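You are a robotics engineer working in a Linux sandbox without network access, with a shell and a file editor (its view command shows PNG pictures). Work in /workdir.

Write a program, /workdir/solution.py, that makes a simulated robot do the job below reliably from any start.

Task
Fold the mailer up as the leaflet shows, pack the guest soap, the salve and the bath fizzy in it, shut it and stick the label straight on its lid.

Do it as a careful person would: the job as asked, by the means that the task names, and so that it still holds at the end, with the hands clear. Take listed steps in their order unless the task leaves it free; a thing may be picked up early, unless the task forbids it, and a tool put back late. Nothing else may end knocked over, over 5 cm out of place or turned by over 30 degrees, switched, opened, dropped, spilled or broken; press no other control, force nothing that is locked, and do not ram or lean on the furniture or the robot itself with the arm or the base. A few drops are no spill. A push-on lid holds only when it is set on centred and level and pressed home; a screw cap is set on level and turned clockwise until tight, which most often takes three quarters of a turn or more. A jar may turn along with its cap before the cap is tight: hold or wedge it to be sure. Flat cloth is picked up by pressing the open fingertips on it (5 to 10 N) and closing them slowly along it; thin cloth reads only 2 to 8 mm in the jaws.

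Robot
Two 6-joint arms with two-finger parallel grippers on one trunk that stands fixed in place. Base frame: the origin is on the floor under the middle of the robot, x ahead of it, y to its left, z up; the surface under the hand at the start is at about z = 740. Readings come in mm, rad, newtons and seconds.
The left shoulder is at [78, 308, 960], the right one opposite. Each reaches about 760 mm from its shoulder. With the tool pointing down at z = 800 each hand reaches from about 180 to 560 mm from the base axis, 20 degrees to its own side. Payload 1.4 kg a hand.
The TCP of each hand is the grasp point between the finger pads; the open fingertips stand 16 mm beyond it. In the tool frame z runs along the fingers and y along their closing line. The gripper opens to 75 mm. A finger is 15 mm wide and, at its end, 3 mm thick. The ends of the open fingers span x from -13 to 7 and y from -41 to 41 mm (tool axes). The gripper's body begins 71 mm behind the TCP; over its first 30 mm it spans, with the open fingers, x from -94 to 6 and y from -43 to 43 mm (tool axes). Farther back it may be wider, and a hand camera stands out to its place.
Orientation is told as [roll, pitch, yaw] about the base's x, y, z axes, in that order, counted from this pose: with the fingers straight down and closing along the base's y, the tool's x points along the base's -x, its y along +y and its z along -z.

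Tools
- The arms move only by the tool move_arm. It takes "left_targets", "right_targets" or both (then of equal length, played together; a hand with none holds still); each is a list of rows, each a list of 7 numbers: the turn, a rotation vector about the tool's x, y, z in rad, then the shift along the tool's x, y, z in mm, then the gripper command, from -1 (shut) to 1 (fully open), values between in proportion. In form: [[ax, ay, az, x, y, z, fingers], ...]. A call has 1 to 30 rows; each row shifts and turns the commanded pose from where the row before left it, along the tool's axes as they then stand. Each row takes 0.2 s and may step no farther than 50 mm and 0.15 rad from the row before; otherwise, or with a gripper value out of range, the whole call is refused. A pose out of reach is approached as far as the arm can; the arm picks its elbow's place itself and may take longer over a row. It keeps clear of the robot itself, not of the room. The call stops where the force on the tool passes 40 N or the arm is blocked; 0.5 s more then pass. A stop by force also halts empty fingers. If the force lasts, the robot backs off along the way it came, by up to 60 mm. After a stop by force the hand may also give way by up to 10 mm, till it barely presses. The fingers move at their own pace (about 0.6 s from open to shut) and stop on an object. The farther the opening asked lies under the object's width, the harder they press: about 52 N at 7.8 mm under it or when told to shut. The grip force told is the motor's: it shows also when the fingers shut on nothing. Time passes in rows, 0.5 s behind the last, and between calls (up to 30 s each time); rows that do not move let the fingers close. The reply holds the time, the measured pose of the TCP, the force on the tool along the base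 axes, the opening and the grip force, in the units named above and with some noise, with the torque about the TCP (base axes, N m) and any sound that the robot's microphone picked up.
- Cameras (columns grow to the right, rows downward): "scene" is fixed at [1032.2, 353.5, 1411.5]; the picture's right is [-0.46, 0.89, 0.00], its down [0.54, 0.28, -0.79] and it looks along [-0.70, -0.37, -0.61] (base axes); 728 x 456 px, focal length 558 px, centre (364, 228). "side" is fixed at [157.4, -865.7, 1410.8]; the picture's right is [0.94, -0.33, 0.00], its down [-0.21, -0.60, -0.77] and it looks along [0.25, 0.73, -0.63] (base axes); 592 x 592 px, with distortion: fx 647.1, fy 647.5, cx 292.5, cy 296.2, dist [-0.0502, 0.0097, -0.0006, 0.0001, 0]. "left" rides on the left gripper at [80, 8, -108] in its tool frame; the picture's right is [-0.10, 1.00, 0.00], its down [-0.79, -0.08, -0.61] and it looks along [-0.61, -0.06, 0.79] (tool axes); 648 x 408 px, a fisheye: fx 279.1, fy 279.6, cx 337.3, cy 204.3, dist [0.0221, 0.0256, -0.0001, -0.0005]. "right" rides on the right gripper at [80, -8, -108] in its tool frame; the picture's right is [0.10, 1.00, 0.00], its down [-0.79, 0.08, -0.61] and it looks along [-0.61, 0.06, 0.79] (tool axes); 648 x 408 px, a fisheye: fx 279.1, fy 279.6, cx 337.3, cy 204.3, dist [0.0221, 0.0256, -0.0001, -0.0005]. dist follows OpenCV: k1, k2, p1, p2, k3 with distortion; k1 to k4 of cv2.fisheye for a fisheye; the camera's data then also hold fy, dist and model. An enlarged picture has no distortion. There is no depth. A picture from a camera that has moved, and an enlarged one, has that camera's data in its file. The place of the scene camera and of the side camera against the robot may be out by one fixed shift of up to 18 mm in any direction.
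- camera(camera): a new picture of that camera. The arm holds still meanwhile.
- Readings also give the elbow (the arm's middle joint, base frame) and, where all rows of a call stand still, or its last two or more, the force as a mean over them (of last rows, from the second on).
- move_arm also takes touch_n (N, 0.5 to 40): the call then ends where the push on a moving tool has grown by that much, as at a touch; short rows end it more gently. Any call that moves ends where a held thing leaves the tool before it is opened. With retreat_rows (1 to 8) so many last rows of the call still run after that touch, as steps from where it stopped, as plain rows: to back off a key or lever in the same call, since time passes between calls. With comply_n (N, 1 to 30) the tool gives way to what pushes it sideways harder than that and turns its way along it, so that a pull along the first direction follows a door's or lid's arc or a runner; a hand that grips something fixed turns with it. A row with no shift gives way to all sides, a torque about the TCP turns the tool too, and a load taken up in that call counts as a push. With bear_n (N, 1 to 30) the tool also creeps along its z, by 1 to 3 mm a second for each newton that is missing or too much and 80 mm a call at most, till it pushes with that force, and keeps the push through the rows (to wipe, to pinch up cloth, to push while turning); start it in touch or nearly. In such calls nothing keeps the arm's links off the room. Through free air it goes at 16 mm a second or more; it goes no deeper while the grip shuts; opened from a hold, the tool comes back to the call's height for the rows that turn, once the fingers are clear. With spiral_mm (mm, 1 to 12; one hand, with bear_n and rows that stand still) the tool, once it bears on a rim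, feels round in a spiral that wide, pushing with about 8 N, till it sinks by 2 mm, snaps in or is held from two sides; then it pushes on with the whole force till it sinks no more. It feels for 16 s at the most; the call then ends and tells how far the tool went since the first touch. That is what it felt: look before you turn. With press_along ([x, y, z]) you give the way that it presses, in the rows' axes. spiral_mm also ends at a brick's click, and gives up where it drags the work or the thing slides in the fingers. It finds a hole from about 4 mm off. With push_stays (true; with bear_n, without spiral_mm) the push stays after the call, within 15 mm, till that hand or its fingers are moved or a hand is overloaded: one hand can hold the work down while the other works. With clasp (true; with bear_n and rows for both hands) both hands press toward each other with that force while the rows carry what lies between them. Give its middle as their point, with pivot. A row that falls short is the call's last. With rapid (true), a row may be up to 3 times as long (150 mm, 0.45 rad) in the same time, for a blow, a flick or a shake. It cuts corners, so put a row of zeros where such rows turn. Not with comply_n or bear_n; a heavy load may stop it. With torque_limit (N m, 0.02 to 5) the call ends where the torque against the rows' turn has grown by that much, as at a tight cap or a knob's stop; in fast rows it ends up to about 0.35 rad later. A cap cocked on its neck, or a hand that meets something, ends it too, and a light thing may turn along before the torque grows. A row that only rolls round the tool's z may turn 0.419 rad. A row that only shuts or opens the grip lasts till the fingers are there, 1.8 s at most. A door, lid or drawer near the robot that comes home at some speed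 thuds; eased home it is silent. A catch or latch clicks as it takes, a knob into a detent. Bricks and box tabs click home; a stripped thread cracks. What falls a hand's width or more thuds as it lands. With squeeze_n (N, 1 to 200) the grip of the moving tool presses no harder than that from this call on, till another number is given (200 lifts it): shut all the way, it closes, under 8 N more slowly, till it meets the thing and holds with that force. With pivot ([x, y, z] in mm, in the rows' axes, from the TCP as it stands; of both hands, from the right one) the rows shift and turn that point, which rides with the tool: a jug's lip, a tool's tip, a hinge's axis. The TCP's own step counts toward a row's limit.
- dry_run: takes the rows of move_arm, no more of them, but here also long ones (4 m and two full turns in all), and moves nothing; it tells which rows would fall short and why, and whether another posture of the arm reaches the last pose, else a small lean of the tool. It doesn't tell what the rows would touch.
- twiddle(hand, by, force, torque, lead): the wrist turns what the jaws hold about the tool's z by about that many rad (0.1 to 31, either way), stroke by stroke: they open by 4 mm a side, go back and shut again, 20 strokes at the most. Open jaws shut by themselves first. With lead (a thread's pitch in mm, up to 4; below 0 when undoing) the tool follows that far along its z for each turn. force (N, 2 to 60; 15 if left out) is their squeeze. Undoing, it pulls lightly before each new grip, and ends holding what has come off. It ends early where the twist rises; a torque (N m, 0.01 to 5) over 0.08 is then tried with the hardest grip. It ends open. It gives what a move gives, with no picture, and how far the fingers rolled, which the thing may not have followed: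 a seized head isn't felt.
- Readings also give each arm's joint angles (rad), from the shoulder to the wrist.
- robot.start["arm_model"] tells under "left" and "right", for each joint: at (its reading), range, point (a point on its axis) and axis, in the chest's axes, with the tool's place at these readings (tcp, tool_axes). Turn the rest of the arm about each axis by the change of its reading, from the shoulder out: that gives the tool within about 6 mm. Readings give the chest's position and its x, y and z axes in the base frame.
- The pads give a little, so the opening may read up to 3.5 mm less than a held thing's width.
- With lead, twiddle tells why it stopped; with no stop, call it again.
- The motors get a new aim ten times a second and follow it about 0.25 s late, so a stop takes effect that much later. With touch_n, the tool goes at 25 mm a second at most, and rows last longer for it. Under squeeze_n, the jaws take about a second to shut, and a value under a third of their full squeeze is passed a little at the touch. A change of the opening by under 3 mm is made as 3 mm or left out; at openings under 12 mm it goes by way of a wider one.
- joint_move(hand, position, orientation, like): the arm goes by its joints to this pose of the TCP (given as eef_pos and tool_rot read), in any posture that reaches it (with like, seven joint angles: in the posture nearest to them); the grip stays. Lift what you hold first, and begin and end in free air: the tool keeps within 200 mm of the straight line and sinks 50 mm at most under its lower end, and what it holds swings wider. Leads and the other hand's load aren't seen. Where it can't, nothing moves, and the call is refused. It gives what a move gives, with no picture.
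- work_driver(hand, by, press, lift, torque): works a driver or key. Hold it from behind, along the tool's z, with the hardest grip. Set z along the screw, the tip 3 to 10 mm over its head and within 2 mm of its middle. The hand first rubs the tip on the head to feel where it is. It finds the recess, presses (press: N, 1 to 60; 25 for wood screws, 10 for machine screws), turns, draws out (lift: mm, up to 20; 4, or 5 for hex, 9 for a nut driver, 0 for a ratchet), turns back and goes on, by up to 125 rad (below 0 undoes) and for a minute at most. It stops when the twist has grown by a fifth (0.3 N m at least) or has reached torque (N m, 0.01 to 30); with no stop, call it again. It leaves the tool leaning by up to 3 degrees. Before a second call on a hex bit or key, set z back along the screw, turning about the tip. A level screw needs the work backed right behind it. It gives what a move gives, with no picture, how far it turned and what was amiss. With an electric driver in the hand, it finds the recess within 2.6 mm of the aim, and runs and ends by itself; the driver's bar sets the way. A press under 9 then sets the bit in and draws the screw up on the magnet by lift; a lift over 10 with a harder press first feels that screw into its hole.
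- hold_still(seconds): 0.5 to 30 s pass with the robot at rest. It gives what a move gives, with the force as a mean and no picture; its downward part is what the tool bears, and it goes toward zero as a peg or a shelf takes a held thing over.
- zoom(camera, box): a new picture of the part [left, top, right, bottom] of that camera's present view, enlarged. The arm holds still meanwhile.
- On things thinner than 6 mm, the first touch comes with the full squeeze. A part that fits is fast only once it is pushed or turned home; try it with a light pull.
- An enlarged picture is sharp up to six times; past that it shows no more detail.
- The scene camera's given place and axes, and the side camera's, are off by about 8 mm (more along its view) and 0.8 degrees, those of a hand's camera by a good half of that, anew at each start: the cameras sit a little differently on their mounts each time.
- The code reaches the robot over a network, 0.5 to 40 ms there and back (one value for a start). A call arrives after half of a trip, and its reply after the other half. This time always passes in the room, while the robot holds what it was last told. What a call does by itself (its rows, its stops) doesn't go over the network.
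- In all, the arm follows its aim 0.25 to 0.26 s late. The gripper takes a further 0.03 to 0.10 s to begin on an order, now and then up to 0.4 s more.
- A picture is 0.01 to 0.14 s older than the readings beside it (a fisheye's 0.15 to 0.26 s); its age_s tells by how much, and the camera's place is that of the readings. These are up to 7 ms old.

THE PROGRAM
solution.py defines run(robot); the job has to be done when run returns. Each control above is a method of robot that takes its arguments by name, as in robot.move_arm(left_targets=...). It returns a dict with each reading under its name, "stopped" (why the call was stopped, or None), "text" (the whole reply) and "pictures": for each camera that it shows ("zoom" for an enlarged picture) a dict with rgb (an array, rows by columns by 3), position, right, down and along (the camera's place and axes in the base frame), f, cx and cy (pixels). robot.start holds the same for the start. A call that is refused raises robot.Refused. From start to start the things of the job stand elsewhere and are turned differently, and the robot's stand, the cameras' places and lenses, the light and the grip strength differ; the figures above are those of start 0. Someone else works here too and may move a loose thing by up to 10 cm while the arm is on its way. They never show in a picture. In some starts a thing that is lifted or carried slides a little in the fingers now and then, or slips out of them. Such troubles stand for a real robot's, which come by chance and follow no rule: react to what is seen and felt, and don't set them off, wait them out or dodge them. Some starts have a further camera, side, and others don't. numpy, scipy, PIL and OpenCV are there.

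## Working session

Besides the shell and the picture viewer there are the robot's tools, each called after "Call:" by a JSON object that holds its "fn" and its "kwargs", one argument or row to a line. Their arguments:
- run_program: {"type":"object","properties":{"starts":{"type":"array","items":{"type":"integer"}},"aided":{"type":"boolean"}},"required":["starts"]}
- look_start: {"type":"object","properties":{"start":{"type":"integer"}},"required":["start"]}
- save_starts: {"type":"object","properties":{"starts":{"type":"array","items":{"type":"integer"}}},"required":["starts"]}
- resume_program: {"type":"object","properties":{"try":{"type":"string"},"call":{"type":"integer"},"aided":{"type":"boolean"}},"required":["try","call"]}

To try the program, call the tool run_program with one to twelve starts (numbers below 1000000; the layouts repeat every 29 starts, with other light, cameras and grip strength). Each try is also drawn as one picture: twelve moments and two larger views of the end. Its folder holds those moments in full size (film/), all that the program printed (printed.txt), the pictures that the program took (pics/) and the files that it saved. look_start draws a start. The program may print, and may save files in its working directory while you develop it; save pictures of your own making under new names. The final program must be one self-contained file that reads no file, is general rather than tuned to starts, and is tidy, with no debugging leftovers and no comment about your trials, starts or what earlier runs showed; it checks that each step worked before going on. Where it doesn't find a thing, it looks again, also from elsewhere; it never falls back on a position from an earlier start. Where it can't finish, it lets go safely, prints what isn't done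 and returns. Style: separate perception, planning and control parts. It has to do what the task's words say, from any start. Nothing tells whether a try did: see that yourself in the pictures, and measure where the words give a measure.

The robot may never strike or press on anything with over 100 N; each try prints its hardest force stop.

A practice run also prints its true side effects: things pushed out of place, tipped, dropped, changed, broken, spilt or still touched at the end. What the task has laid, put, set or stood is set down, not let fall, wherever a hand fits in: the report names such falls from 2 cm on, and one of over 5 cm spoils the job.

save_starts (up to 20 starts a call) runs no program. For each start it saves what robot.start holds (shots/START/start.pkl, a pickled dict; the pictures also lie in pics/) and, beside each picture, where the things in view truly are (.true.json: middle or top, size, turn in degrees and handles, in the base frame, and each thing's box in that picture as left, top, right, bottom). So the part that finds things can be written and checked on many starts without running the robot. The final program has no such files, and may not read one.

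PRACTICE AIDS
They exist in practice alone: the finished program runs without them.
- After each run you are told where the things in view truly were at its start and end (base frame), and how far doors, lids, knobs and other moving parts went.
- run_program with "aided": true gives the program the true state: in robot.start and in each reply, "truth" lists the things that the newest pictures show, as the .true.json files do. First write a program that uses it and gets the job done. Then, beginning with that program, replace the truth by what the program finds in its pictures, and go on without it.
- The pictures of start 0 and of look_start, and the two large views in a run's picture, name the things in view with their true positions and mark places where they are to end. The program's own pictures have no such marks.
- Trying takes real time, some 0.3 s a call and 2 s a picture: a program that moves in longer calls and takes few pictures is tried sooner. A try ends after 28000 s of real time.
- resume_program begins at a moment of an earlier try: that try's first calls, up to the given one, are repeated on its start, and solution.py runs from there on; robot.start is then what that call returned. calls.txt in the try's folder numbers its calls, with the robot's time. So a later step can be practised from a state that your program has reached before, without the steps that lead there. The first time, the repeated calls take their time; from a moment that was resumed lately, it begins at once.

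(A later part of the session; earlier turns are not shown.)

```bash
cd /workdir && cat src/60_job.py
```

```text
# ======================================================================================
# The job
# ======================================================================================

class Job(Worker):
    """The steps of the job."""

    def __init__(self, robot):
        super().__init__(robot)
        self.goods = {}
        self.label = None

    def survey(self):
        """Find the flat blank, and calibrate the arms and the cameras on it."""
        rig = self.rig
        self.rest()
        for _ in attempts("the flat mailer can't be measured"):
            before = {camera: self.look(camera) for camera in rig.lenses}
            self.box, shots = find_blank(before.values()), []
            for hand in HANDS:
                for goal in survey_poses(hand, self.box):
                    self.travel({hand: goal})
                    shots.append((hand, self.look(hand), rig.read(hand)))
                self.rest(hand)
            sightings = [(hand, read, locate_camera(view, self.box)) for hand, view, read in shots]
            sightings = [sighting for sighting in sightings if sighting[2] is not None]
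            if len(sightings) > 0.7 * len(shots) and same_blank(before["scene"], self.look("scene")):
                break
        rays = {hand: fingertip_ray([view for name, view, _ in shots if name == hand], rig.models[hand].mount)
                for hand in HANDS}
        self.box = calibrate(rig.models, sightings, rays, self.box)
        for camera in rig.fixed:
            view = rig.look(camera, apply(self.box, 1.2 * mailer_points({})))
            seen = locate_camera(view, self.box)
            if seen is not None:
                rig.fixed[camera] = self.box @ seen @ inverse(view.pose)
        for hand, view, read in shots:
            view.pose = rig.models[hand].camera_on(rig.models[hand].true_pose(read))
        views = [view for _, view, _ in shots]
        self.room.set_leaflet(find_leaflet(views, self.box))
        self.room.table_edge = find_table_edge(views + [*map(self.look, rig.fixed)], self.box)
        for hand, model in rig.models.items():
            self.room.misread[hand] = model.misread(grip((300, -100 * SIDE[hand], TABLE_Z + 40), 180, (-25, 0)))

    def search(self, hand, find, names):
        """The frames of these things, as a hand's camera sees them from above."""
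        spots = [(x, -SIDE[hand] * y, TABLE_Z) for y in (300, 150) for x in (450, 300, 600)]
        found = find([self.look(camera) for camera in (hand, *self.rig.fixed)])
        for spot in spots:
            likely = [np.mean([frame[:3, 3] for frame in found.values()], 0)] if found else []
            for point in likely + [np.array(spot)]:
                self.travel({hand: viewing_pose(self.room, hand, point, self.obstacles(hand))})
                found = find([self.look(hand)])
                if all(name in found for name in names):
                    return found
        raise Failure("can't find the " + " and the ".join(name for name in names if name not in found))

    def locate_goods(self, names):
        def region(points):
            return self.room.within_bounds(points) & (np.linalg.norm((points - self.box[:3, 3])[..., :2], axis=-1) > 40)

        self.goods = self.search("left", lambda views: find_goods(views, names, region), names)
        self.room.blocks |= {name: (self.goods[name], 0, GOODS[name]) for name in names}

    def explore(self):
        self.locate_goods(GOODS)
        self.label = self.search("right", find_label, ["label"])["label"]
        self.room.furnish(self.label, self.goods)

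    def place_blank(self):
        """Drag the flat blank to where the arms can work on it."""
        goal = plan_place(self.room, self.box, "flat", "walls")
        wanted = min(22, room_for(self.room, "flat", goal).min())
        self.observe()
        for attempt in range(9):
            turn = abs(place_of(inverse(goal) @ self.box)[2])
            if room_for(self.room, "flat", self.box).min() > wanted - 1.5 * attempt and turn < 5 + attempt:
                break
            self.drag(plan_drag(self.room, self.box, step_towards(self.room, self.box, goal)))
            self.observe()
        require(room_for(self.room, "flat", self.box).min() > 0, "the flat mailer can't be brought within reach")
        self.rest()

    def take_flap(self, hold):
        """The flat flap is bent up by friction, till a finger fits under it."""
        lift, lower = lift_flap()
        scoop = scoop_flap() + [holding_flap(*hold, 14), holding_flap(*hold)]
        for _ in attempts("the lid's flap doesn't come up", 5):
            with self.pinned("left", [(x, 172) for x in (30, 50, 70)], lift + scoop, against=(-1, 0)):
                self.do("right", brace_flap())
                self.go("right", lift, 30)
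                self.rig.wait(3)
                self.go("right", lower + scoop)
            if self.holds("right", 4, 3):
                break
            self.let_go("right", FORK, 50, 0)

    def raise_walls(self):
        """The back wall is bent up by the lid's flap; leant back, it lifts the front wall into the other hand."""
        goal = self.better_place("walls", "ears")
        flat, bent, slack, leant = plan_heave(self.room, "right", self.box, self.box if goal is None else goal)
        heave = swing_lid(flat, bent)
        self.take_flap(flat)
        with self.pinned("left", [(10, -20)], heave, {"back": bent[0]}):
            self.go("right", heave)
            self.rig.wait(SETTING_TIME)
            self.go("right", swing_lid(bent, slack, effort=0), 80)
        self.angles |= {"back": slack[0], "right flap": slack[1]}
        self.rest("left")
        self.carry("right", goal, 0)
        catch = catch_front_wall()
        self.approach("left", catch[0])
        self.go("right", [holding_flap(*leant).but((0, 0, 10))])
        self.angles |= {"pitch": 13, "roll": -2, "back": leant[0] + 13, "right flap": leant[1]}
        self.observe("left", "pitch", "roll", "back")
        self.angles |= {"pitch": 0, "roll": 0, "back": slack[0]}
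        self.go("left", catch[:3])
        self.go_both({"left": catch[3:] + [anchor_front_wall(62)], "right": [holding_flap(*slack).but((0, 6, 0))]})
        require(self.holds("left", 5, 4), "the front wall was missed")

    def set_walls(self):
        """Each hand in turn bends its wall past square, while the other one holds the mailer down."""
        start, bent, slack = plan_second_heave(self.room, "right", self.box)
        self.go("right", [self.last["right"].but(opening=14), holding_flap(*start, 14)] + 2 * [holding_flap(*start)])
        self.go("right", swing_lid(start, bent))
        self.rig.wait(SETTING_TIME)
        self.go("right", swing_lid(bent, slack, effort=0), 80)
        self.rig.wait(5 * SETTING_TIME)
        self.go("right", leave_flap(slack), 80)
        self.go("left", [anchor_front_wall(104)])
        self.rig.wait(SETTING_TIME)
        self.go("left", [anchor_front_wall(62)])
        self.leave_front_wall()
        self.angles |= {"back": 58, "front": 56, "right flap": 6}
        self.observe("left", "front", "back")
        require(min(self.angles["front"], self.angles["back"]) > 42, "the front and back walls don't stay up")

    def take_front_wall(self):
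        wall = self.angles["front"]
        around = holding_front(max(wall, 68), opening=36)
        around = around.but(holding_front(wall).pose[:3, 3] - around.pose[:3, 3])
        self.do("left", [around.but((0, -4, 0), back=45), around.but((0, -4, 0)), around.but(opening=0.0)])
        require(self.holds("left"), "the front wall was missed")
        self.go("left", [holding_front(100).but((0, 0, 5))])
        self.carry("left", self.better_place("ears", "right side", "left side"), 0)
        self.go("left", [holding_front(90).but(force=2 * DOWN)])
        self.angles["front"] = 88

    def leave_front_wall(self):
        held = self.last["left"].but(force=np.zeros(3))
        self.go("left", [held] + [held.but((0, -4, 0), back, opening=44) for back in (0, 40)], 80)

    def fold_ears(self, hand, degrees):
        for wall in ("front", "back"):
            self.line_up(hand, fold_ear(wall, self.angles[wall], degrees)[0][0], "back")
            push, leave = fold_ear(wall, self.angles[wall], degrees)
            self.go(hand, push)
            self.rig.wait(SETTING_TIME)
            self.go(hand, leave, 80)
            self.angles[f"{hand} {wall} ear"] = sprung_back(degrees)

    def press_ears(self):
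        """The right hand bears down on both right ears, and so holds both walls up."""
        self.line_up("right", stand_back_wall(52)[0], "back")
        slack, more = self.angles["back"], 0.0
        for attempt in attempts("the back wall doesn't stand up straight", 4):
            stroke = stand_back_wall(slack, more)
            self.go("right", stroke[:2])
            self.go("right", stroke[2:], 30)
            self.angles["back"] = HELD_BACK_WALL
            self.observe(None, "back")
            if abs(HELD_BACK_WALL - self.angles["back"]) < 1.8 + 0.6 * attempt:
                break
            more += np.clip(0.8 * (HELD_BACK_WALL - self.angles["back"]), -4, 4)
            self.go("right", stroke[:0:-1])

    def fold_right_ears(self):
        self.take_front_wall()
        self.fold_ears("right", OVERFOLD)
        self.press_ears()
        self.leave_front_wall()

    def fold_left_ears(self):
        self.fold_ears("left", 132)
        self.do("left", take_ears())
        require(self.holds("left"), "the left ears were missed")
        self.withdraw("right", (0, 0, 5), (30, 0, 50))
        self.angles |= {"left front ear": 90, "left back ear": 90}

    def raise_side(self, hand):
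        """The holding hand tips the box, so that this hand can take the wing's end and bend the wing up."""
        holder, scoop = OTHER[hand], scoop_wing()
        self.check_walls(hand, scoop[0])
        level = self.last[holder]
        self.go(holder, placed(turn_about((98, 0, 0), (0, 1, 0), 9), [level]))
        self.go(hand, scoop[1:3])
        self.go_both({hand: scoop[3:], holder: [level]})
        require(self.holds(hand), f"the {hand} wing was missed")
        self.go(hand, raise_wing())
        self.rig.wait(SETTING_TIME)
        self.go(hand, leave_wing(), 80)
        self.angles |= {f"{hand} outer": 53, f"{hand} top": 6, f"{hand} inner": 8}

    def check_walls(self, hand, step):
        self.line_up(hand, step, "back")
        require(self.angles["back"] > 72 and self.rig.gap(OTHER[hand]) > 1, "the front and back walls aren't held up")
        self.angles["back"] = 87

    def roll_side(self, hand, stroke):
        self.check_walls(hand, stroke[0])
        self.go(hand, stroke)
        for attempt in attempts(f"the {hand} inner wall doesn't roll in"):
            for step in squeeze_wing(4 * attempt):
                with contextlib.suppress(Blocked):
                    self.go(hand, [step], 20)
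            if self.holds(hand, DOUBLE_WALL, 3):
                break
        self.angles |= {f"{hand} {part}": 90 for part in ("outer", "top", "inner", "front ear", "back ear")}

    def seat_side(self, hand):
        """The fingers slide down the double wall, so that friction pushes its tabs into their slots."""
        with contextlib.suppress(Blocked):
            for squeeze, newtons in ((12, 0), (12, 10), (12, 20), (19, 28), (19, 36)):
                if not self.rig.clicked:
                    self.go(hand, [holding_side(newtons)], 20, squeeze_n=squeeze)

    def stays_up(self, hand):
        """Let go of a double wall, and see whether its tabs keep it up."""
        self.let_go(hand)
        self.approach(hand, pressing_side(0)[0])
        folded = dict(self.angles)
        self.angles |= {f"{hand} outer": 51, f"{hand} top": 45, f"{hand} inner": 64}
        self.observe(None, f"{hand} outer")
        if self.angles[f"{hand} outer"] < 62:
            return False
        self.angles = folded
        return True

    def latch_side(self, hand):
        self.do(hand, pressing_side(0)[:2])
        with contextlib.suppress(Blocked):
            self.go(hand, pressing_side(33)[2:], 20)
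            self.rig.wait(3)
        self.withdraw(hand, (0, 0, 5), (0, 0, 40))

    def fold_side(self, hand):
        """Bend a wing up and roll it in till its tabs click."""
        self.raise_side(hand)
        self.rig.clicked = False
        self.roll_side(hand, roll_wing())
        self.seat_side(hand)
        for _ in attempts(f"the {hand} wall's tabs don't click home", 5):
            if self.rig.clicked:
                break
            if self.stays_up(hand):
                self.latch_side(hand)
            else:
                self.roll_side(hand, roll_wing_again())
                self.seat_side(hand)

    def hold_side(self, hand):
        self.do(hand, take_side())
        require(self.holds(hand, DOUBLE_WALL, 3), f"the box's {hand} side was missed")

    def fold_right_side(self):
        self.carry("left", self.better_place("right side", "left side"))
        self.fold_side("right")
        self.let_go("right")
        self.hold_side("right")
        self.let_go("left")

    def fold_left_side(self):
        self.carry("right", self.better_place("left side", "packing"))
        self.fold_side("left")
        self.let_go("left")
        self.let_go("right", 30)
        self.rest()

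    def move_box(self, *stages):
        goal = self.better_place(*stages)
        if goal is not None:
            self.hold_side("right")
            self.carry("right", goal)
            self.let_go("right", 30)
            self.rest("right")
            self.observe()

    def feel_floor(self, tip, floor):
        """The open left hand sinks till it bears on a floor; returns by how much it was higher than thought."""
        rig = self.rig
        rig.move({"left": [(pose((0, 0, up)) @ tip, 70) for up in (35, 4)]}, 60)
        for depth in range(0, 29, 4):
            before = rig.tip("left")[2, 3]
            rig.move({"left": [(pose((0, 0, -depth)) @ tip, 70)] * 2})
            if depth and before - rig.tip("left")[2, 3] < 1.8:
                break
        return np.clip(floor - 1 - finger_edges(rig.tip("left"), 70)[:, 2].min(), -5, 18)

    def pick(self, name, pitches):
        """Take a good from where it lies; returns the pitch with which to set it down, or None."""
        rig, expected = self.rig, self.goods[name]
        tip, pitch = plan_pick(self.room, "left", name, self.goods, pitches, self.obstacles("left"))
        hold = inverse(expected) @ tip
        self.travel({"left": pose((0, 0, 55)) @ tip}, 70)
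        view = self.look("left")
        seen = fit_thing([view], name, expected)
        if seen is None or separation(seen, expected)[0] > 20:
            return None
        error = (0, 0, self.feel_floor(seen @ hold, expected[2, 3]))
        rig.models["left"].correct(rig.read("left"), error)
        view.pose = pose(error) @ view.pose
        surer = fit_thing([view], name, seen)
        tip = (seen if surer is None else surer) @ hold
        rig.move({"left": [(tip, 70)] * 3}, 60)
        rig.move({"left": [(tip, 0.0)]}, squeeze_n=10)
        rig.move({"left": [(pose((0, 0, up)) @ tip, 0.0) for up in (0, 0, 85)]}, 80)
        return pitch if self.holds("left", GOOD_WIDTH, 5) else None

    def set_down(self, x, pitch):
        """Carry the held good to its berth; returns whether it got there."""
        low = setting_down(x, pitch)
        self.travel({"left": self.path("left", [low.but((0, 0, 80))])[0][0]}, speed=120)
        self.observe("left")
        if not self.holds("left", GOOD_WIDTH, 5):
            return False
        self.go("left", [low.but((0, 0, up)) for up in (70, 0)])
        arrived = self.holds("left", GOOD_WIDTH, 5)
        self.go("left", [low.but((0, 0, up), opening=58) for up in (0, 0, 0, 85)], 70)
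        return arrived

    def pack_good(self, name, x, pitches):
        for _ in attempts(f"the {name} isn't packed", 5):
            pitch = self.pick(name, reachable_pitches(self.room, "left", self.box, x, pitches))
            with self.room.loaded("left", [(0, 0, -4, 30)]):
                if pitch is not None and self.set_down(x, pitch):
                    break
            self.locate_goods(list(self.goods))
        del self.goods[name], self.room.blocks[name]

    def pack(self):
        self.move_box("packing", "lid")
        for name, (x, pitches) in zip(GOODS, BERTHS):
            self.pack_good(name, x, pitches)
        self.rest("left")

    def fold_flap(self, hand):
        """The other hand clamps the lid while this one folds a flap; it ends pinching the flap."""
        self.do(OTHER[hand], clamp_tuck())
        require(self.holds(OTHER[hand]), "the tuck was missed")
        for attempt in attempts(f"the {hand} flap doesn't stay folded"):
            push, leave = fold_ear("lid", 89, 158 + 4 * attempt)
            self.do(hand, push)
            self.rig.wait(SETTING_TIME)
            self.go(hand, leave, 80)
            self.angles[f"{hand} flap"] = 95
            self.observe(hand, f"{hand} flap")
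            if self.angles[f"{hand} flap"] > 89 - attempt:
                break
        self.pinch_flap(hand, 91)

    def pinch_flap(self, hand, angle):
        self.do(hand, with_lid(self.angles.get("lid", 0), square_flap(angle)))
        require(self.holds(hand), f"the {hand} flap was missed")
        self.angles[f"{hand} flap"] = angle

    def release_flap(self, hand):
        apart = self.last[hand].but(opening=20)
        self.go(hand, [apart, apart, apart.but(back=55)], 120)
        self.rest(hand)

    def fold_flaps(self):
        self.move_box("lid")
        self.fold_flap("right")
        self.go("left", [clamp_tuck()[index] for index in (1, 1, 0)], 100)
        self.rest("left")
        self.release_flap("right")
        self.fold_flap("left")

    def fold_tuck(self):
        self.go("right", [self.last["right"].but(opening=14, force=np.zeros(3)), holding_tuck(0, 0, 35, opening=14)]
                + 2 * [holding_tuck(0, 0, 35)])
        require(self.holds("right"), "the tuck was missed")
        self.go("right", [holding_tuck(0, tuck, 35) for tuck in np.linspace(0, 80, 5)])
        self.rig.wait(3)
        slack = holding_tuck(0, 44, 35)
        self.go("right", [slack, slack.but(opening=36), slack.but(back=55, opening=36)])
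        self.angles["tuck"] = 44

    def start_lid(self):
        """Roll the tuck in and start the flaps into the box; returns by how much they have to be reset for that."""
        roll, swing = with_lid(self.angles.get("lid", 0), roll_tuck()), lower_lid()[:3]
        self.do("right", roll)
        if self.held_up("right") > 8:
            self.go("right", roll[::-1])
            self.release_flap("left")
            return -3
        self.release_flap("left")
        self.go("right", swing)
        self.angles |= {"lid": 42, "tuck": 142}
        self.observe(None, "lid", "pitch")
        if self.angles.pop("pitch") < -6 or self.angles["lid"] < 30:
            self.go("right", swing[::-1])
            self.let_go("right", 70, 60, 20)
            self.rest("right")
            return 3
        return 0

    def shut_lid(self):
        for _ in attempts("the flaps are in the lid's way"):
            reset = self.start_lid()
            if not reset:
                break
            self.angles |= {"lid": 0, "tuck": 75}
            self.observe(None, "lid", "tuck")
            self.pinch_flap("right", self.angles["right flap"] + reset)
            self.release_flap("right")
            self.pinch_flap("left", self.angles["left flap"] + reset)
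        self.go("right", lower_lid()[3:])
        self.rig.wait(3)
        self.withdraw("right", (0, 0, 10), (0, 0, 110))
        self.angles |= {"lid": 90, "tuck": 115}

    def press_lid_home(self):
        self.observe(None, "lid")
        for _ in attempts("the lid doesn't stay shut"):
            require(self.angles["lid"] > 55, "the tuck has sprung out of the box")
            self.go("right", press_lid(self.angles["lid"]))
            self.rig.wait(3)
            self.withdraw("right", (0, 0, 10), (0, 0, 110))
            self.angles["lid"] = 90
            self.observe(None, "lid")
            if self.angles["lid"] > 75:
                break
        self.rest("right")

    def face_label_hand(self):
        """Turn the shut box till the right hand can lay the label straight on it; returns the holds for that."""
        for _ in attempts("the lid is out of reach for the label", 5):
            space, *holds = plan_label(self.room, self.label, self.box)
            turned = {hand: plan_label(self.room, self.label, moved(self.box, 0, 10, 15 * SIDE[hand]))[0] for hand in HANDS}
            hand = max(turned, key=turned.get)
            if space > min(16, turned[hand] - 2):
                return holds
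            self.do(hand, nudge())
            self.rest(hand)
            self.observe()

    def peel_label(self):
        """Take the label off its feeder by its free end; returns the hold with which to lay it."""
        for _ in attempts("the label's feeder doesn't stay in its place"):
            self.label = self.search("right", find_label, ["label"])["label"]
            self.room.set_feeder(self.label)
            take, lay = self.face_label_hand()
            self.approach("right", placed(inverse(self.box) @ self.label, take_label(take))[0])
            seen = sight_thing(self.look("right"), "label", self.label)
            if seen is not None and separation(seen, self.label)[0] < 15:
                self.go("right", placed(inverse(self.box) @ seen, take_label(take)))
                return lay

    def fetch_label(self):
        """Bring the label over the lid and see how it hangs in the fingers; returns the stroke that lays it."""
        for _ in attempts("the label doesn't come off its feeder"):
            hold = self.peel_label()
            with self.room.loaded("right", label_balls(hold)):
                self.line_up("right", placed(LABEL_SPOT, lay_label(hold))[0])
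            self.travel({"left": facing_pose(self.room, self.rig.tip("right") @ hanging_label(hold), self.obstacles("left"))})
            self.observe("left")
            hanging = self.rig.tip("right") @ hanging_label(hold)
            seen = fit_thing([self.look("left")], "loose label", hanging)
            if seen is not None:
                return placed(moved(LABEL_SPOT, *place_of(inverse(seen) @ hanging)), lay_label(hold))
            self.rest("left")

    def stick_label(self):
        stroke = self.fetch_label()
        self.go("right", stroke[:2])
        self.go("right", stroke[2:], 30)
        self.approach("left", dab(30)[0].but((0, 0, 30)))
        self.go("left", dab(30)[:2])
        self.go("right", leave_label(stroke[-1]), 20)
        self.withdraw("right", (20, 0, 30))
        self.rest("right")
        self.go("left", dab(30)[2:] + dab(13) + dab(-9) + dab(-31))
        self.withdraw("left", (0, 0, 40))
        self.rest("left")

    def check_label(self):
        spot = apply(self.box, LABEL_SPOT[:3, 3])
        self.travel({"right": viewing_pose(self.room, "right", spot, self.obstacles("right"), 170)})
        self.observe("right")
        seen = fit_thing([self.look("right")], "loose label", self.box @ LABEL_SPOT)
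        self.rest("right")
        require(seen is not None and (np.abs(place_of(inverse(self.box @ LABEL_SPOT) @ seen)) < (20, 10, 6)).all(),
                "the label isn't straight on the lid")


STEPS = {
    "fold the mailer up": (Job.survey, Job.explore, Job.place_blank, Job.raise_walls, Job.set_walls,
                           Job.fold_right_ears, Job.fold_left_ears, Job.fold_right_side, Job.fold_left_side),
    "pack the goods": (Job.pack,),
    "shut the lid": (Job.fold_flaps, Job.fold_tuck, Job.shut_lid, Job.press_lid_home),
    "stick the label on": (Job.stick_label, Job.check_label),
}


def run(robot):
    job, undone = Job(robot), list(STEPS)
    try:
        for part, steps in STEPS.items():
            for step in steps:
                step(job)
            undone.remove(part)
        print("Done.")
    except (Failure, robot.Refused) as trouble:
        print(f"Stopped because {trouble}. Not done: {', '.join(undone)}.")
        for hand in HANDS:
            job.let_go(hand)
```

```bash
cd /workdir && cat src/45_folds.py
```

```text
# The strokes below are laid out in the box frame for the right hand; `for_hand` mirrors them.

class Waypoint:
    """Where a hand is to be, how far open, and with what force (N) it is to push there.

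    With `finger`, the position is that of the inner face of the finger that lies in that direction.
    """

    def __init__(self, position, heading, lean=(0, 0), opening=0.0, force=(0, 0, 0), finger=None):
        self.pose = grip(position, heading, lean)
        if finger is not None:
            self.pose = self.pose @ pose((0, -np.sign(self.pose[:3, 1] @ finger) * opening / 2, 0))
        self.opening = opening
        self.force = np.array(force, float)

    def but(self, shift=(0, 0, 0), back=0.0, **changes):
        """A copy that is shifted, drawn back along the fingers, or otherwise changed."""
        result = copy.copy(self)
        vars(result).update(changes)
        result.pose = pose(shift) @ result.pose @ pose((0, 0, -back))
        return result

    def against(self, direction, newtons=0.0):
        """A copy whose fingertips' foremost corner in that direction, not their middle, is there."""
        reach = np.abs(np.asarray(direction) @ self.pose[:3, :2]) @ (TIP_WIDTH / 2, TIP_THICKNESS)
        return self.but(-reach * np.asarray(direction), force=newtons * np.asarray(direction))


def for_hand(hand, stroke):
    if hand == "right":
        return stroke
    flip = np.diag([-1.0, 1.0, 1.0, 1.0])
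    return [step.but(pose=flip @ step.pose @ MIRROR, force=flip[:3, :3] @ step.force) for step in stroke]


def placed(frame, stroke):
    return [step.but(pose=frame @ step.pose) for step in stroke]


def pushing_panel(name, spot, angles, heading, lean, newtons=0.0):
    """Shut fingertips on the outer face of a panel, at a spot given as in the flat blank."""
    frame = panel_frames(angles)[name]
    return Waypoint(apply(frame, (*spot, 0)), heading, lean).against(frame[:3, 2], newtons)


def pin_down(spot, heading, lean, against=(0, 0)):
    """A fingertip comes down on the flat card and keeps it from sliding."""
    touch = Waypoint((*spot, CARD), heading, lean).against(DOWN)
    stroke = [touch.but((0, 0, 70)), touch.but((0, 0, 6)), touch.but(force=15 * DOWN)]
    return stroke + any(against) * [touch.but(force=20 * DOWN + 6 * np.array([*against, 0]))]


def plan_pin(room, hand, box, spots, obstacles, against=(0, 0)):
    """The most upright pin, on the earliest of these spots, that leaves the arm enough room."""
    def merit(choice):
        rank, heading, *lean = choice
        above, low = (box @ step.pose for step in for_hand(hand, pin_down(spots[rank], heading, lean)[:2]))
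        angles = joint_angles(hand, low)
        space = min(room.margin(hand, above), room.margin(hand, low), gap_between(arm_balls(hand, angles), obstacles),
                    gap_between(arm_balls(hand, angles, 0.0, 30), obstacles) + 8)
        return min(space, 22) - 0.1 * np.hypot(*lean) - 0.01 * abs(heading) - 2 * rank

    rank, heading, *lean = max(itertools.product(range(len(spots)), range(-90, 31, 15), range(0, 49, 8),
                                                        range(-32, 9, 8)), key=merit)
    return pin_down(spots[rank], heading, lean, against)


def drag(hand, motion, spot, heading, *lean):
    """A fingertip presses on the mailer and takes part in this motion of it over the table."""
    touch = Waypoint(spot, heading, lean).against(DOWN)
    way = place_of(motion) * (SIDE[hand], 1, SIDE[hand]) * DRAG_EXCESS
    poses = [moved(np.eye(4), *share * way) @ touch.pose for share in np.linspace(0, 1, 5)]
    pull = 12 * (DOWN + 0.5 * unit(poses[-1][:3, 3] - poses[0][:3, 3]))
    end = touch.but(pose=poses[-1])
    return ([touch.but((0, 0, 70)), touch.but((0, 0, 6)), touch.but(force=12 * DOWN)]
            + [touch.but(pose=p, force=pull) for p in poses] + [end.but((0, 0, 6)), end.but((0, 0, 80))])


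def plan_drag(room, box, goal):
    """For each hand, its stroke in a drag by both; the farther apart they press, the better the blank turns."""
    def options(hand, spot):
        for heading, *lean in itertools.product(range(-120, 1, 30), (-12, 0, 12, 25), (-25, -10, 8, 24)):
            stroke = drag(hand, inverse(box) @ goal, (*spot, CARD), heading, *lean)
            tips = [box @ step.pose for step in for_hand(hand, stroke[:2] + stroke[-2:])]
            space = min(25, *(min(room.margin(hand, tip, 0.0), tip[0, 3] - room.table_edge) for tip in tips))
            yield (space - np.hypot(*lean) / 10 + spot[0] / 12, stroke,
                   [room.in_the_way(hand, tip, 0.0) for tip in tips[1:3]])

    def best(hand):
        return [option for spot in ((195, 0), (140, 0), (120, 85), (72, 20), (72, 170))
                for option in sorted(options(hand, spot), key=lambda option: -option[0])[:8]]

    left, right = max(itertools.product(*map(best, HANDS)),
                      key=lambda pair: pair[0][0] + pair[1][0] + min(20, *map(gap_between, pair[0][2], pair[1][2])))
    return {"left": left[1], "right": right[1]}


def bracing_flap(angle, thrust=THRUST, press=0.0):
    """One finger presses against the flap's cut edge, so that friction takes the flap along."""
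    along = cosd(angle) * RIGHTWARD - sind(angle) * DOWN
    return Waypoint((87, 172, 0.5) + 48 * along, -90, (11, 0), FORK, press * DOWN - thrust * along, finger=RIGHTWARD)


def brace_flap():
    """The fingertip, firmly on the table, slides up to the flat flap."""
    beside = bracing_flap(0, 0).but((4, 0, 0))
    return [beside.but((0, 0, 60)), beside.but((0, 0, 5)), *3 * [beside.but(force=13 * DOWN)],
            *(bracing_flap(0, thrust, 13) for thrust in (3, 6, 9, THRUST))]


def lift_flap():
    """The strokes that bend the braced flap up, and that let it back."""
    return ([bracing_flap(0, THRUST, press) for press in range(12, 0, -1)] + [*map(bracing_flap, range(0, 46, 9))],
            [bracing_flap(34), bracing_flap(22), bracing_flap(18, 4), bracing_flap(18, -2)])


def scoop_flap():
    """One finger goes in under the bent-up flap."""
    def fork(x, z, lean):
        return Waypoint((x, 175, z), -90, (lean, 0), FORK, finger=RIGHTWARD)

    return [fork(146, 20, 25), fork(143, 3, 35), fork(124, 3, 38), fork(112, 11, 40), fork(103, 16, 40)]


def holding_flap(wall, flap, slant, opening=0.0, newtons=0.0):
    """Fingers round a lid flap; at no slant they come from the side, at 90 degrees from the tuck."""
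    spot = np.array([107, 175, CARD / 2])
    frames = panel_frames({"back": wall, "right flap": flap})
    flat = Waypoint(spot, -90, (90, 0), opening, newtons * frames["back"][:3, 2])
    return flat.but(pose=frames["right flap"] @ turn_about(spot, (0, 0, 1), slant) @ flat.pose)


def swing_lid(start, end, opening=0.0, effort=1 / 36):
    """The hand on the flap goes from one (wall, flap, slant) to another."""
    return [holding_flap(*hold, opening, effort * hold[0]) for hold in np.linspace(start, end, 8)]


def best_hold(room, hand, box, holds):
    """The first of these holds on the flap that leaves the arm enough room, or else most; and that room."""
    return max(((min(16, room.margin(hand, box @ for_hand(hand, [holding_flap(*hold)])[0].pose)), hold)
                for hold in holds), key=lambda option: option[0])


def plan_heave(room, hand, box, goal):
    """The holds with which a hand takes the flat lid, bends it up, lets it rest and, at `goal`, leans it back."""
    def option(wall, slant):
        rest = sprung_back(wall)
        spaces, holds = zip(*(best_hold(room, hand, frame, [(angle, flap, slant) for flap in flaps])
                              for frame, angle, flaps in ((box, 0, (50, 57, 65)), (box, wall, (24, 32, 40)),
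                                                          (goal, rest, (25, 33)), (goal, rest - 25, (45, 52, 60)),
                                                          (box, wall / 2, (42,)))))
        return min(spaces) + wall / 3 - abs(slant) / 100, holds[:4]

    return max(itertools.starmap(option, itertools.product(range(78, 95, 4), range(-2, 31, 2))))[1]


def plan_second_heave(room, hand, box):
    """The holds with which a hand takes the half-raised lid, bends it over, and flattens the flap again."""
    for least, wall, last, slant, flap in itertools.product((10, 0), range(116, 90, -4), range(76, 89, 4),
                                                            range(22, 51, 4), (24, 32, 40)):
        start, bent, slack = (56, flap, slant), (wall, -7, slant), (last, -13, slant)
        stroke = for_hand(hand, leave_flap(slack) + swing_lid(bent, slack) + swing_lid(start, bent))
        if all(room.margin(hand, box @ step.pose) > least for step in stroke):
            return start, bent, slack
    raise Failure("the back wall can't be bent over here")


def leave_flap(hold):
    return [holding_flap(hold[0], 0, hold[2], 50).but(back=back) for back in (0, 45)]


def catch_front_wall():
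    """One finger presses the raised wall down to a known height, the other goes in under its edge."""
    def fork(y, z, opening, lean=25):
        return Waypoint((66, y, z), 0, (10, -lean), opening, finger=FORWARD)

    return [fork(-124, 85, 65), fork(-126, 17, 48), fork(-100, 12, 44), fork(-96, 17, 24), fork(-82, 32, 8),
            fork(-74, 38, 0)]


def holding_front(angle, radius=36.0, opening=0.0, x=60.0, slant=34.0):
    """Fingers that pinch the front wall from above, their tips `radius` from its crease."""
    spot = np.array([x, -56.5 - radius, CARD / 2])
    flat = Waypoint(spot, 0, (0, -90), opening)
    return flat.but(pose=panel_frames({"front": angle})["front"] @ turn_about(spot, (0, 0, 1), slant) @ flat.pose)


def anchor_front_wall(angle):
    """The half-raised wall is held down on the table, by a hand that leans away from the lid."""
    return holding_front(angle, 42, 0, 66, 14).but(force=4 * DOWN)


def pushing_front_ear(wall, ear):
    heading, *lean = (np.interp(ear, (-25, 142), ends) for ends in ((-45, 0), (30, 16), (-5, 0)))
    return pushing_panel("right front ear", (133, -84), {"front": wall, "right front ear": ear}, heading, lean,
                         max(ear, 0) / 75)


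def pushing_back_ear(wall, ear, name="right back ear", spot=(134, 89)):
    heading, *lean = (np.interp(ear, (-25, 50, 142), values) for values in
                      ((-95, -78, -10 - 1.3 * wall), (38, 38, 46), (30 - 0.4 * wall, -30, -30)))
    return pushing_panel(name, spot, {"back": wall, name: ear}, heading, lean, max(ear, 0) / 75)


def pushing_flap(wall, flap):
    step = pushing_back_ear(wall, flap, "right flap", (124, 178))
    return step.but(force=3.5 * step.force)


def fold_ear(name, wall, degrees):
    """The stroke that pushes a wall's ear or the lid's flap round, and the one that leaves it."""
    push = functools.partial({"front": pushing_front_ear, "back": pushing_back_ear, "lid": pushing_flap}[name], wall)
    approach = [(25, -15, 60)] if name == "front" else [(45, 0, 60), (25, 0, 5)]
    slack = sprung_back(degrees) - 25
    clear = push(slack).but((0, 0, 25), back=30)
    return ([*map(push(-25).but, approach), *map(push, np.linspace(-25, degrees, 9))],
            [*map(push, np.linspace(degrees, slack, 4)), clear, clear.but((30, 0, 50))])


def bridging_ears(wall, newtons=0.0, more=0.0):
    """The rear finger's slanting edge lies on the back ear's; with the wall up the other lies on the front ear's.

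    By bearing higher up on the ear's edge, the finger stands the wall up by `more` degrees.
    """
    ear = panel_frames({"back": wall + more, "right back ear": 90})["right back ear"]
    spot = apply(ear, (138 - more, 101 + 0.55 * more, CARD / 2))
    step = Waypoint(spot - (0, 4, 0), -180, (47, 0), 24, newtons * DOWN, finger=-FORWARD)
    return step.but(pose=step.pose @ pose((22, 0, 15)))


def stand_back_wall(wall, more=0.0):
    """The fingers follow the back ear down and forward, till they bear on both ears."""
    touch = bridging_ears(wall - more, 0, more)
    return [touch.but((20, 0, 40)), touch.but((0, 0, 5))] + [
        bridging_ears(*step, more) for step in (*np.linspace((wall - more, 4), (87, 9), 5), (87, 16))]


def holding_ears(opening=0.0):
    """Fingers that pinch the ends of both ears."""
    return Waypoint((95, 4, 6), -90, (0, -28), opening)


def take_ears():
    return [holding_ears(56).but(back=60), holding_ears(56), holding_ears(8), holding_ears()]


def inner_wall(outer, bend):
    return panel_frames({"right outer": outer, "right top": bend / 2, "right inner": bend / 2})["right inner"]


def holding_wing(outer, bend, opening=0.0):
    """Fingers that pinch the wing's free end."""
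    flat = Waypoint((200, 0, CARD / 2), -90, (90, 0), opening)
    slant = turn_about(flat.pose[:3, 3], DOWN, outer / 3.5)
    return flat.but(pose=inner_wall(outer, bend) @ slant @ flat.pose, force=-RIGHTWARD * outer / 30)


def scoop_wing():
    """One finger goes in under the wing's bent-up end."""
    def fork(x, z, lean):
        return Waypoint((x, 0, z), -90, (lean, 0), FORK, finger=RIGHTWARD)

    return [fork(230, 60, 28), fork(230, 12, 28), fork(204, 9, 34), fork(197, 16, 38),
            holding_wing(12, 42, 14), holding_wing(12, 42)]


def raise_wing():
    return [holding_wing(outer, bend) for outer, bend in np.linspace((12, 42), (92, 8), 7)]


def leave_wing():
    slack = holding_wing(56, 18).but(force=np.zeros(3))
    return [holding_wing(74, 14), slack, slack.but(opening=20), slack.but(back=32, opening=20)]


def roll_wing():
    """The inner finger pushes the wing up and over, till it stands between the fingers like a roof."""
    def lead(outer, bend, lean, opening, reach=35):
        return Waypoint(apply(inner_wall(outer, bend), (163 + reach, -22, 0)), -90, (lean, -21), opening,
                        finger=-RIGHTWARD)

    return [lead(35, 15, 20, 0, 74), lead(35, 15, 25, 0), lead(53, 22, 25, 30), lead(72, 45, 25, 55),
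            lead(82, 70, 28, 58), lead(82, 100, 28, 58), lead(84, 108, 26, 48),
            lead(89, 120, 18, 40, 36), lead(90, 140, 5, 33, 39)]


def roll_wing_again():
    """The outer finger stands up a wing that has sprung open, and the roll goes on from there."""
    rest = roll_wing()[5:]
    return [rest[0].but((42, 0, 60)), rest[0].but((42, 0, 6)), *rest]


def squeeze_wing(lift):
    """The fingers close the roof into a double wall, and rise so that its tabs don't drag on the floor."""
    steps = [Waypoint((x, -22, z), -90, (lean, -21), opening, finger=-RIGHTWARD).but((0, 0, lift * (z - 20) / 4))
             for x, z, lean, opening in ((74, 20, -2, 29), (80, 22, -1, 22), (86, 24, 1, 15), (90, 24, 2, DOUBLE_WALL))]
    return steps + [steps[-1].but(opening=3)]


def holding_side(newtons=0.0):
    """Fingers that pinch a double wall and push it down."""
    return Waypoint((94.5, -22, 22), -90, (0, -21), 0.0, newtons * DOWN)


def take_side():
    around = holding_side().but(opening=30)
    return [around.but((0, 0, 70)), around, holding_side()]


def pressing_side(newtons):
    """Shut fingertips come down on top of a double wall."""
    touch = Waypoint((93, -10, 61), -50, (1, -7))
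    return [touch.but((0, 0, 35)), touch.but((0, 0, 5)), touch.but(force=newtons * DOWN)]


def holding_tuck(lid, tuck, slant, radius=12.0, opening=0.0):
    """Fingers that pinch the tuck, their tips `radius` from its crease: below zero they clamp the lid, too."""
    spot = np.array([32, 223 + radius, CARD / 2])
    flat = Waypoint(spot, 0, (0, 90), opening)
    frame = panel_frames({"back": 89, "lid": lid, "tuck": tuck})["tuck"]
    return flat.but(pose=frame @ turn_about(spot, DOWN, slant) @ flat.pose)


def clamp_tuck():
    around = holding_tuck(0, 0, 22, -12, 40)
    return [around.but(back=75), around, around.but(opening=0.0), around.but(opening=0.0, force=5 * DOWN)]


def straddling_tuck(lid, tuck, opening, lean):
    """The front finger is on the tuck, the other one behind the lid."""
    frame = panel_frames({"back": 89, "lid": lid, "tuck": tuck})["tuck"]
    return Waypoint(apply(frame, (36, 265, 0)), 0, (15, lean), opening, finger=FORWARD)


def with_lid(angle, stroke):
    """A stroke that is laid out for the upright lid, for one that is lowered by this angle."""
    return placed(turn_about((0, 56.5, 59.3), RIGHTWARD, angle), stroke)


def square_flap(angle):
    """Fingers pinch a folded flap from the front, below the tuck's way, and so set it to this angle."""
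    around = holding_flap(89, angle, 15, 30).but((0, -8, -22))
    return [around.but(back=55), around, around.but(opening=0.0)]


def roll_tuck():
    """The front finger pushes the half-bent tuck round, till tuck and lid stand between the fingers like a roof."""
    steps = [straddling_tuck(*step) for step in ((0, 44, 50, -28), (2, 70, 60, -24), (3, 100, 60, -18),
                                                 (3, 125, 55, -10), (3, 150, 35, -7))]
    return [steps[0].but((0, 8, 12), back=15), *steps]


def pressing_lid(lid, radius, opening=0.0, lean=0.0, newtons=0.0):
    """The rear finger is on the lid, `radius` from its hinge."""
    spot = apply(panel_frames({"back": 89, "lid": lid})["lid"], (30, 114.3 + radius, 0))
    return Waypoint(spot, 0, (12, lean), opening, newtons * DOWN, finger=-FORWARD)


def lower_lid():
    """The lid is swung down by that roof, and the tuck let go only once it is inside the front wall."""
    swing = [with_lid(angle, roll_tuck())[-1].but(force=3 * DOWN) for angle in (12, 28, 42)]
    return swing + [pressing_lid(*step) for step in (
        (62, 72, 32, -48, 3), (78, 72, 32, -46, 5), (79, 74, 33, -30, 5), (79, 76, 38, -14, 5), (80, 78, 52, 0, 5),
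        (91, 80, 64, 0, 6), (91, 80, 64, 0, 22))]


def press_lid(angle):
    """Shut fingertips press the lid home near its front edge."""
    touch = pressing_lid(angle, 92)
    return [touch.but((0, 0, 45)), touch.but((0, 0, 5)), pressing_lid(91, 95, newtons=4), pressing_lid(91, 95, newtons=22)]
```

```bash
cd /workdir && cat src/50_control.py src/55_worker.py
```

```text
# ======================================================================================
# Control
# ======================================================================================

def read_tip(reply, hand):
    """A hand's fingertip pose as its motors tell it."""
    roll, pitch, yaw = reply[f"{hand}_tool_rot"]
    axes = (rotation((0, 0, yaw)) @ rotation((0, pitch, 0)) @ rotation((roll, 0, 0))
            @ np.diag([-1.0, 1.0, -1.0]))
    return pose(reply[f"{hand}_eef_pos"], axes) @ pose(TIP_FROM_TCP)


class Rig:
    """Moves the hands to true poses and takes pictures whose cameras stand at true poses."""

    ROW_SECONDS, ROWS_PER_CALL = 0.2, 30

    def __init__(self, robot):
        self.robot = robot
        self.readings = {k: v for k, v in robot.start.items() if k != "pictures"}
        self.lenses = {name: View(picture) for name, picture in robot.start["pictures"].items()}
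        self.fixed = {name: np.eye(4) for name in self.lenses if name not in HANDS}
        self.gains = {name: white_balance(view) for name, view in self.lenses.items()}
        self.clicked = False
        self.unsure = set()
        self.command = {hand: self.read(hand) for hand in HANDS}
        self.opening = {hand: FULL_GAP for hand in HANDS}
        self.models = {hand: ArmModel(hand, inverse(self.read(hand)) @ self.lenses[hand].pose)
                       for hand in HANDS}

    def read(self, hand):
        return read_tip(self.readings, hand)

    def tip(self, hand):
        return self.models[hand].true_pose(self.read(hand))

    def aim(self, hand):
        return self.models[hand].true_pose(self.command[hand])

    def gap(self, hand):
        return self.readings[f"{hand}_finger_gap"]

    def force(self, hand):
        return np.array(self.readings[f"{hand}_contact_force"])

    def note(self, reply):
        self.readings.update({k: v for k, v in reply.items() if k != "pictures"})
        self.clicked |= bool(re.search("^heard.*click", reply["text"], re.MULTILINE))
        return reply["stopped"]

    def camera_pose(self, camera):
        if camera in HANDS:
            return self.models[camera].camera_on(self.tip(camera))
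        return self.fixed[camera] @ self.lenses[camera].pose

    def look(self, camera, points=None):
        """A new picture; with points, an enlarged one that just holds them."""
        lens = self.lenses[camera]
        told = self.read(camera) @ self.models[camera].mount if camera in HANDS else lens.pose
        true = self.camera_pose(camera)
        if points is None:
            view = View(self.robot.camera(camera=camera)["pictures"][camera])
        else:
            pixels = lens.pixels(apply(lens.pose @ inverse(true), points))
            low = np.clip(pixels.min(0), 0, lens.size - 24)
            high = np.clip(pixels.max(0), low + 24, lens.size)
            box = [int(v) for v in (*low, *high)]
            view = View(self.robot.zoom(camera=camera, box=box)["pictures"]["zoom"])
        view.pose = true @ inverse(told) @ view.pose
        view.rgb = (view.rgb * self.gains[camera]).astype(np.float32)
        return view

    def wait(self, seconds=0.5):
        self.note(self.robot.hold_still(seconds=seconds))

    def aim_anew(self, hand):
        """Rows are relative, and a stop leaves it unknown to what; so the aim is then given outright."""
        axes = self.command[hand][:3, :3] @ np.diag([-1.0, 1.0, -1.0])
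        angles = np.r_[np.arctan2(axes[2, 1], axes[2, 2]), -np.arcsin(axes[2, 0]), np.arctan2(axes[1, 0], axes[0, 0])]
        with contextlib.suppress(self.robot.Refused):
            if not self.note(self.robot.joint_move(hand=hand, position=apply(self.command[hand], -TIP_FROM_TCP).tolist(),
                                                   orientation=angles.tolist(), like=self.readings[f"{hand}_joint angles"])):
                self.unsure.remove(hand)

    def move(self, paths, speed=150.0, **options):
        """Play a list of (true pose, opening) for one hand or both."""
        aims = subdivide({hand: [(self.aim(hand), self.opening[hand])] + path for hand, path in paths.items()},
                         speed * self.ROW_SECONDS, 0.13)
        aims = {hand: [(within_reach(hand, self.models[hand].read_pose(tip)), opening) for tip, opening in rows]
                for hand, rows in aims.items()}
        for _ in range(10):
            aims = subdivide({hand: [(self.command[hand], self.opening[hand])] + rows for hand, rows in aims.items()},
                             46, 0.145)
            done = self.play({hand: rows[:self.ROWS_PER_CALL] for hand, rows in aims.items()}, **options)
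            aims = {hand: rows[done:] for hand, rows in aims.items()}
            if not any(aims.values()):
                return
        raise Blocked("an arm can't get to its pose")

    def play(self, aims, **options):
        """One call of move_arm through these (read pose, opening) rows; returns how many it got through."""
        targets = {}
        for hand in sorted(self.unsure):
            self.aim_anew(hand)
        for hand, rows in aims.items():
            tcps = [tip @ pose(-TIP_FROM_TCP) for tip, _ in [(self.command[hand], None)] + rows]
            steps = [inverse(a) @ b for a, b in zip(tcps, tcps[1:])]
            targets[f"{hand}_targets"] = [
                [*rotation_vector(step[:3, :3]).tolist(), *step[:3, 3].tolist(),
                 float(np.clip(2 * opening / FULL_GAP - 1, -1, 1))]
                for step, (_, opening) in zip(steps, rows)]
        stopped = self.note(self.robot.move_arm(**targets, **options))
        cut_short = [int(row) for row in re.findall(r"\brow (\d+)", self.readings["text"])]
        done = max(cut_short, default=len(rows))
        for hand, rows in aims.items():
            self.command[hand], self.opening[hand] = rows[done - 1]
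        for hand in HANDS:
            short = f"{hand} hand out of reach" in self.readings["text"]
            if short and separation(self.command[hand], self.read(hand))[0] > 20:
                stopped = stopped or "out of reach"
            if short or stopped and (hand in aims or f"{hand} hand" in stopped):
                self.unsure.add(hand)
                self.command[hand] = self.read(hand)
        if stopped and "left the tool" not in stopped:
            raise Blocked(f"an arm was held up ({stopped})")
        return done


def subdivide(paths, *longest):
    """Rows that lead along paths of (pose, opening) in step, none longer than these mm and rad."""
    rows = {hand: [] for hand in paths}
    for index in range(1, max(map(len, paths.values()))):
        legs = {hand: (path + index * path[-1:])[index - 1:index + 1] for hand, path in paths.items()}
        spans = np.array([separation(start[0], end[0]) for start, end in legs.values()])
        count = max(1, int(np.ceil((spans / longest).max())))
        for hand, ((start, was), (end, opening)) in legs.items():
            rows[hand] += [(blend(start, end, share), was + share * (opening - was))
                           for share in np.arange(1, count + 1) / count]
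    return rows


def attempts(trouble, count=3):
    """The tries for a step; it has failed unless the loop over them is left early."""
    yield from range(count)
    raise Failure(trouble)


def require(condition, trouble):
    if not condition:
        raise Failure(trouble)


class Worker:
    """Plays strokes on the mailer, and keeps track of where it lies and how far it is folded."""

    def __init__(self, robot):
        self.rig = Rig(robot)
        self.room = Room()
        self.box = on_table(0, 0, 0)
        self.angles = {}
        self.last = {}

    def look(self, camera):
        self.rig.wait()
        return self.rig.look(camera)

    def mailer_views(self):
        self.rig.wait()
        points = apply(self.box, 1.25 * mailer_points(self.angles))
        return {camera: self.rig.look(camera, None if camera in HANDS else points) for camera in self.rig.lenses}

    def observe(self, hand=None, *creases):
        """Measure where the mailer lies, where this hand is beside it, and how these creases stand."""
        for attempt in attempts("the mailer doesn't look as it should", 4):
            fit = MailerFit(self.mailer_views(), self.box, self.angles, creases)
            fit.cover(wide=attempt > 0)
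            fit.sharpen()
            box, angles = fit.state(fit.x)
            nearby = separation(box, self.box)[0] < 35
            self.rebase(box)
            if nearby and fit.fits():
                break
        self.angles |= {name: angles[name] for name in creases}
        if hand:
            self.rig.models[hand].correct(self.rig.read(hand), fit.hand_error(hand, self.rig.tip(hand)))

    def rebase(self, box):
        """The box is found to be here; what the hands were last told stays the same in the room."""
        change = inverse(box) @ self.box
        for hand, step in self.last.items():
            self.last[hand] = for_hand(hand, placed(change, for_hand(hand, [step])))[0]
        self.box = box

    def obstacles(self, hand):
        other = OTHER[hand]
        return np.vstack([self.room.in_the_way(other, self.rig.tip(other), self.rig.gap(other)),
                          mailer_balls(self.box, self.angles)])

    def travel(self, goals, opening=0.0, speed=230, **options):
        """Take hands through free air to these poses; one that is held up sets out anew, with a wider berth."""
        for attempt in attempts("an arm's way is blocked"):
            routes = {hand: self.room.route(hand, self.rig.aim(hand), goal, max(opening, self.rig.gap(hand)),
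                                            self.obstacles(hand), 1 + 2 * attempt) for hand, goal in goals.items()}
            paths = {hand: [(tip, self.rig.opening[hand] if 2 * index + 1 < len(route) else opening)
                            for index, tip in enumerate(route)] for hand, route in routes.items()}
            with contextlib.suppress(Blocked):
                return self.rig.move(paths, speed, **options)

    def rest(self, *hands):
        self.travel({hand: rest_pose(hand) for hand in hands or HANDS})

    def path(self, hand, stroke):
        return [(pushing(hand, self.box @ step.pose, self.box[:3, :3] @ step.force), step.opening)
                for step in for_hand(hand, stroke)]

    def here(self, hand):
        """The waypoint at which a hand has come to rest."""
        step = Waypoint((0, 0, 0), 0, opening=self.rig.opening[hand])
        return for_hand(hand, [step.but(pose=inverse(self.box) @ self.rig.tip(hand))])[0]

    def go_both(self, strokes, speed=50, **options):
        self.last.update({hand: stroke[-1] for hand, stroke in strokes.items()})
        self.rig.move({hand: self.path(hand, stroke) for hand, stroke in strokes.items()}, speed, **options)

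    def go(self, hand, stroke, speed=50, **options):
        self.go_both({hand: stroke}, speed, **options)

    def approach(self, hand, step):
        self.travel({hand: self.path(hand, [step])[0][0]}, step.opening, squeeze_n=200)

    def line_up(self, hand, step, *creases):
        """Travel to a waypoint and look at the mailer from there, till it is found where it was expected."""
        for _ in attempts("the mailer doesn't stay in its place"):
            self.approach(hand, step)
            expected = self.box
            self.observe(hand, *creases)
            if np.dot(separation(expected, self.box), (1, 150)) < 20:
                break

    def do(self, hand, stroke, speed=50, **options):
        self.line_up(hand, stroke[0])
        self.go(hand, stroke, speed, **options)

    def held_up(self, hand):
        """By how much (mm) something keeps a hand above its last waypoint."""
        self.rig.wait()
        return self.rig.tip(hand)[2, 3] - TABLE_Z - self.last[hand].pose[2, 3]

    def withdraw(self, hand, *shifts):
        self.go(hand, [self.last[hand].but(shift, force=np.zeros(3)) for shift in shifts], 120)

    def let_go(self, hand, opening=45, back=0, up=75):
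        apart = self.here(hand).but((0, 0, 4), opening=opening)
        self.go(hand, [apart] * 3 + [apart.but((0, 0, up), back)], 100)

    def holds(self, hand, thickness=CARD, tolerance=2.0):
        self.rig.wait()
        return abs(self.rig.gap(hand) - thickness) < tolerance

    @contextlib.contextmanager
    def pinned(self, hand, spots, stroke, *folds, against=(0, 0)):
        """This hand holds the mailer down, out of the way of the other's stroke and of these folds."""
        other = OTHER[hand]
        obstacles = np.vstack([mailer_balls(self.box, self.angles | fold) for fold in ({}, *folds)]
                              + [self.room.in_the_way(other, self.box @ step.pose, step.opening)
                                 for step in for_hand(other, stroke)])
        pin = plan_pin(self.room, hand, self.box, spots, obstacles[obstacles[:, 2] > TABLE_Z + 5], against)
        self.approach(hand, pin[0])
        self.go(hand, pin, 80)
        yield
        self.withdraw(hand, (0, 0, 6), (0, 0, 70))

    def drag(self, strokes):
        """Both hands slide the mailer over the table, and make up for what their soft joints lag behind."""
        self.travel({hand: self.path(hand, stroke)[0][0] for hand, stroke in strokes.items()})
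        self.go_both({hand: stroke[1:2] for hand, stroke in strokes.items()}, 100)
        ends = {hand: self.box @ for_hand(hand, stroke)[-3].pose for hand, stroke in strokes.items()}
        with contextlib.suppress(Blocked):
            self.go_both({hand: stroke[2:-2] for hand, stroke in strokes.items()}, 30)
            for _ in range(2):
                self.rig.wait()
                self.rig.move({hand: [(pose((*(end - self.rig.tip(hand))[:2, 3], 0)) @ self.rig.aim(hand), 0.0)]
                               for hand, end in ends.items()}, 30)
        self.lift_off()

    def lift_off(self):
        """The hands stop pulling before they stop pressing, or they would flick the card away."""
        self.rig.wait()
        spots = {hand: self.here(hand) for hand in HANDS}
        self.go_both({hand: [spot.but(force=newtons * DOWN) for newtons in (8, 8, 5, 2, 0)] + [spot.but((0, 0, 6))]
                      for hand, spot in spots.items()}, 20)
        self.go_both({hand: [spot.but((0, 0, 80))] for hand, spot in spots.items()}, 120)

    def better_place(self, *stages):
        """Where the mailer has more room for the first of these stages; None if it does well where it is."""
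        present = room_for(self.room, stages[0], self.box).min()
        if present < 20:
            goal = plan_place(self.room, self.box, *stages)
            if room_for(self.room, stages[0], goal).min() > present + 3:
                return goal
        return None

    def carry(self, hand, goal, lift=5):
        """The hand that holds the mailer takes it to this place, if one is given."""
        if goal is not None:
            held = self.last[hand]
            lifted = held.but((0, 0, lift), force=np.zeros(3))
            self.go(hand, [lifted])
            self.box = goal
            self.go(hand, [lifted, held])
```

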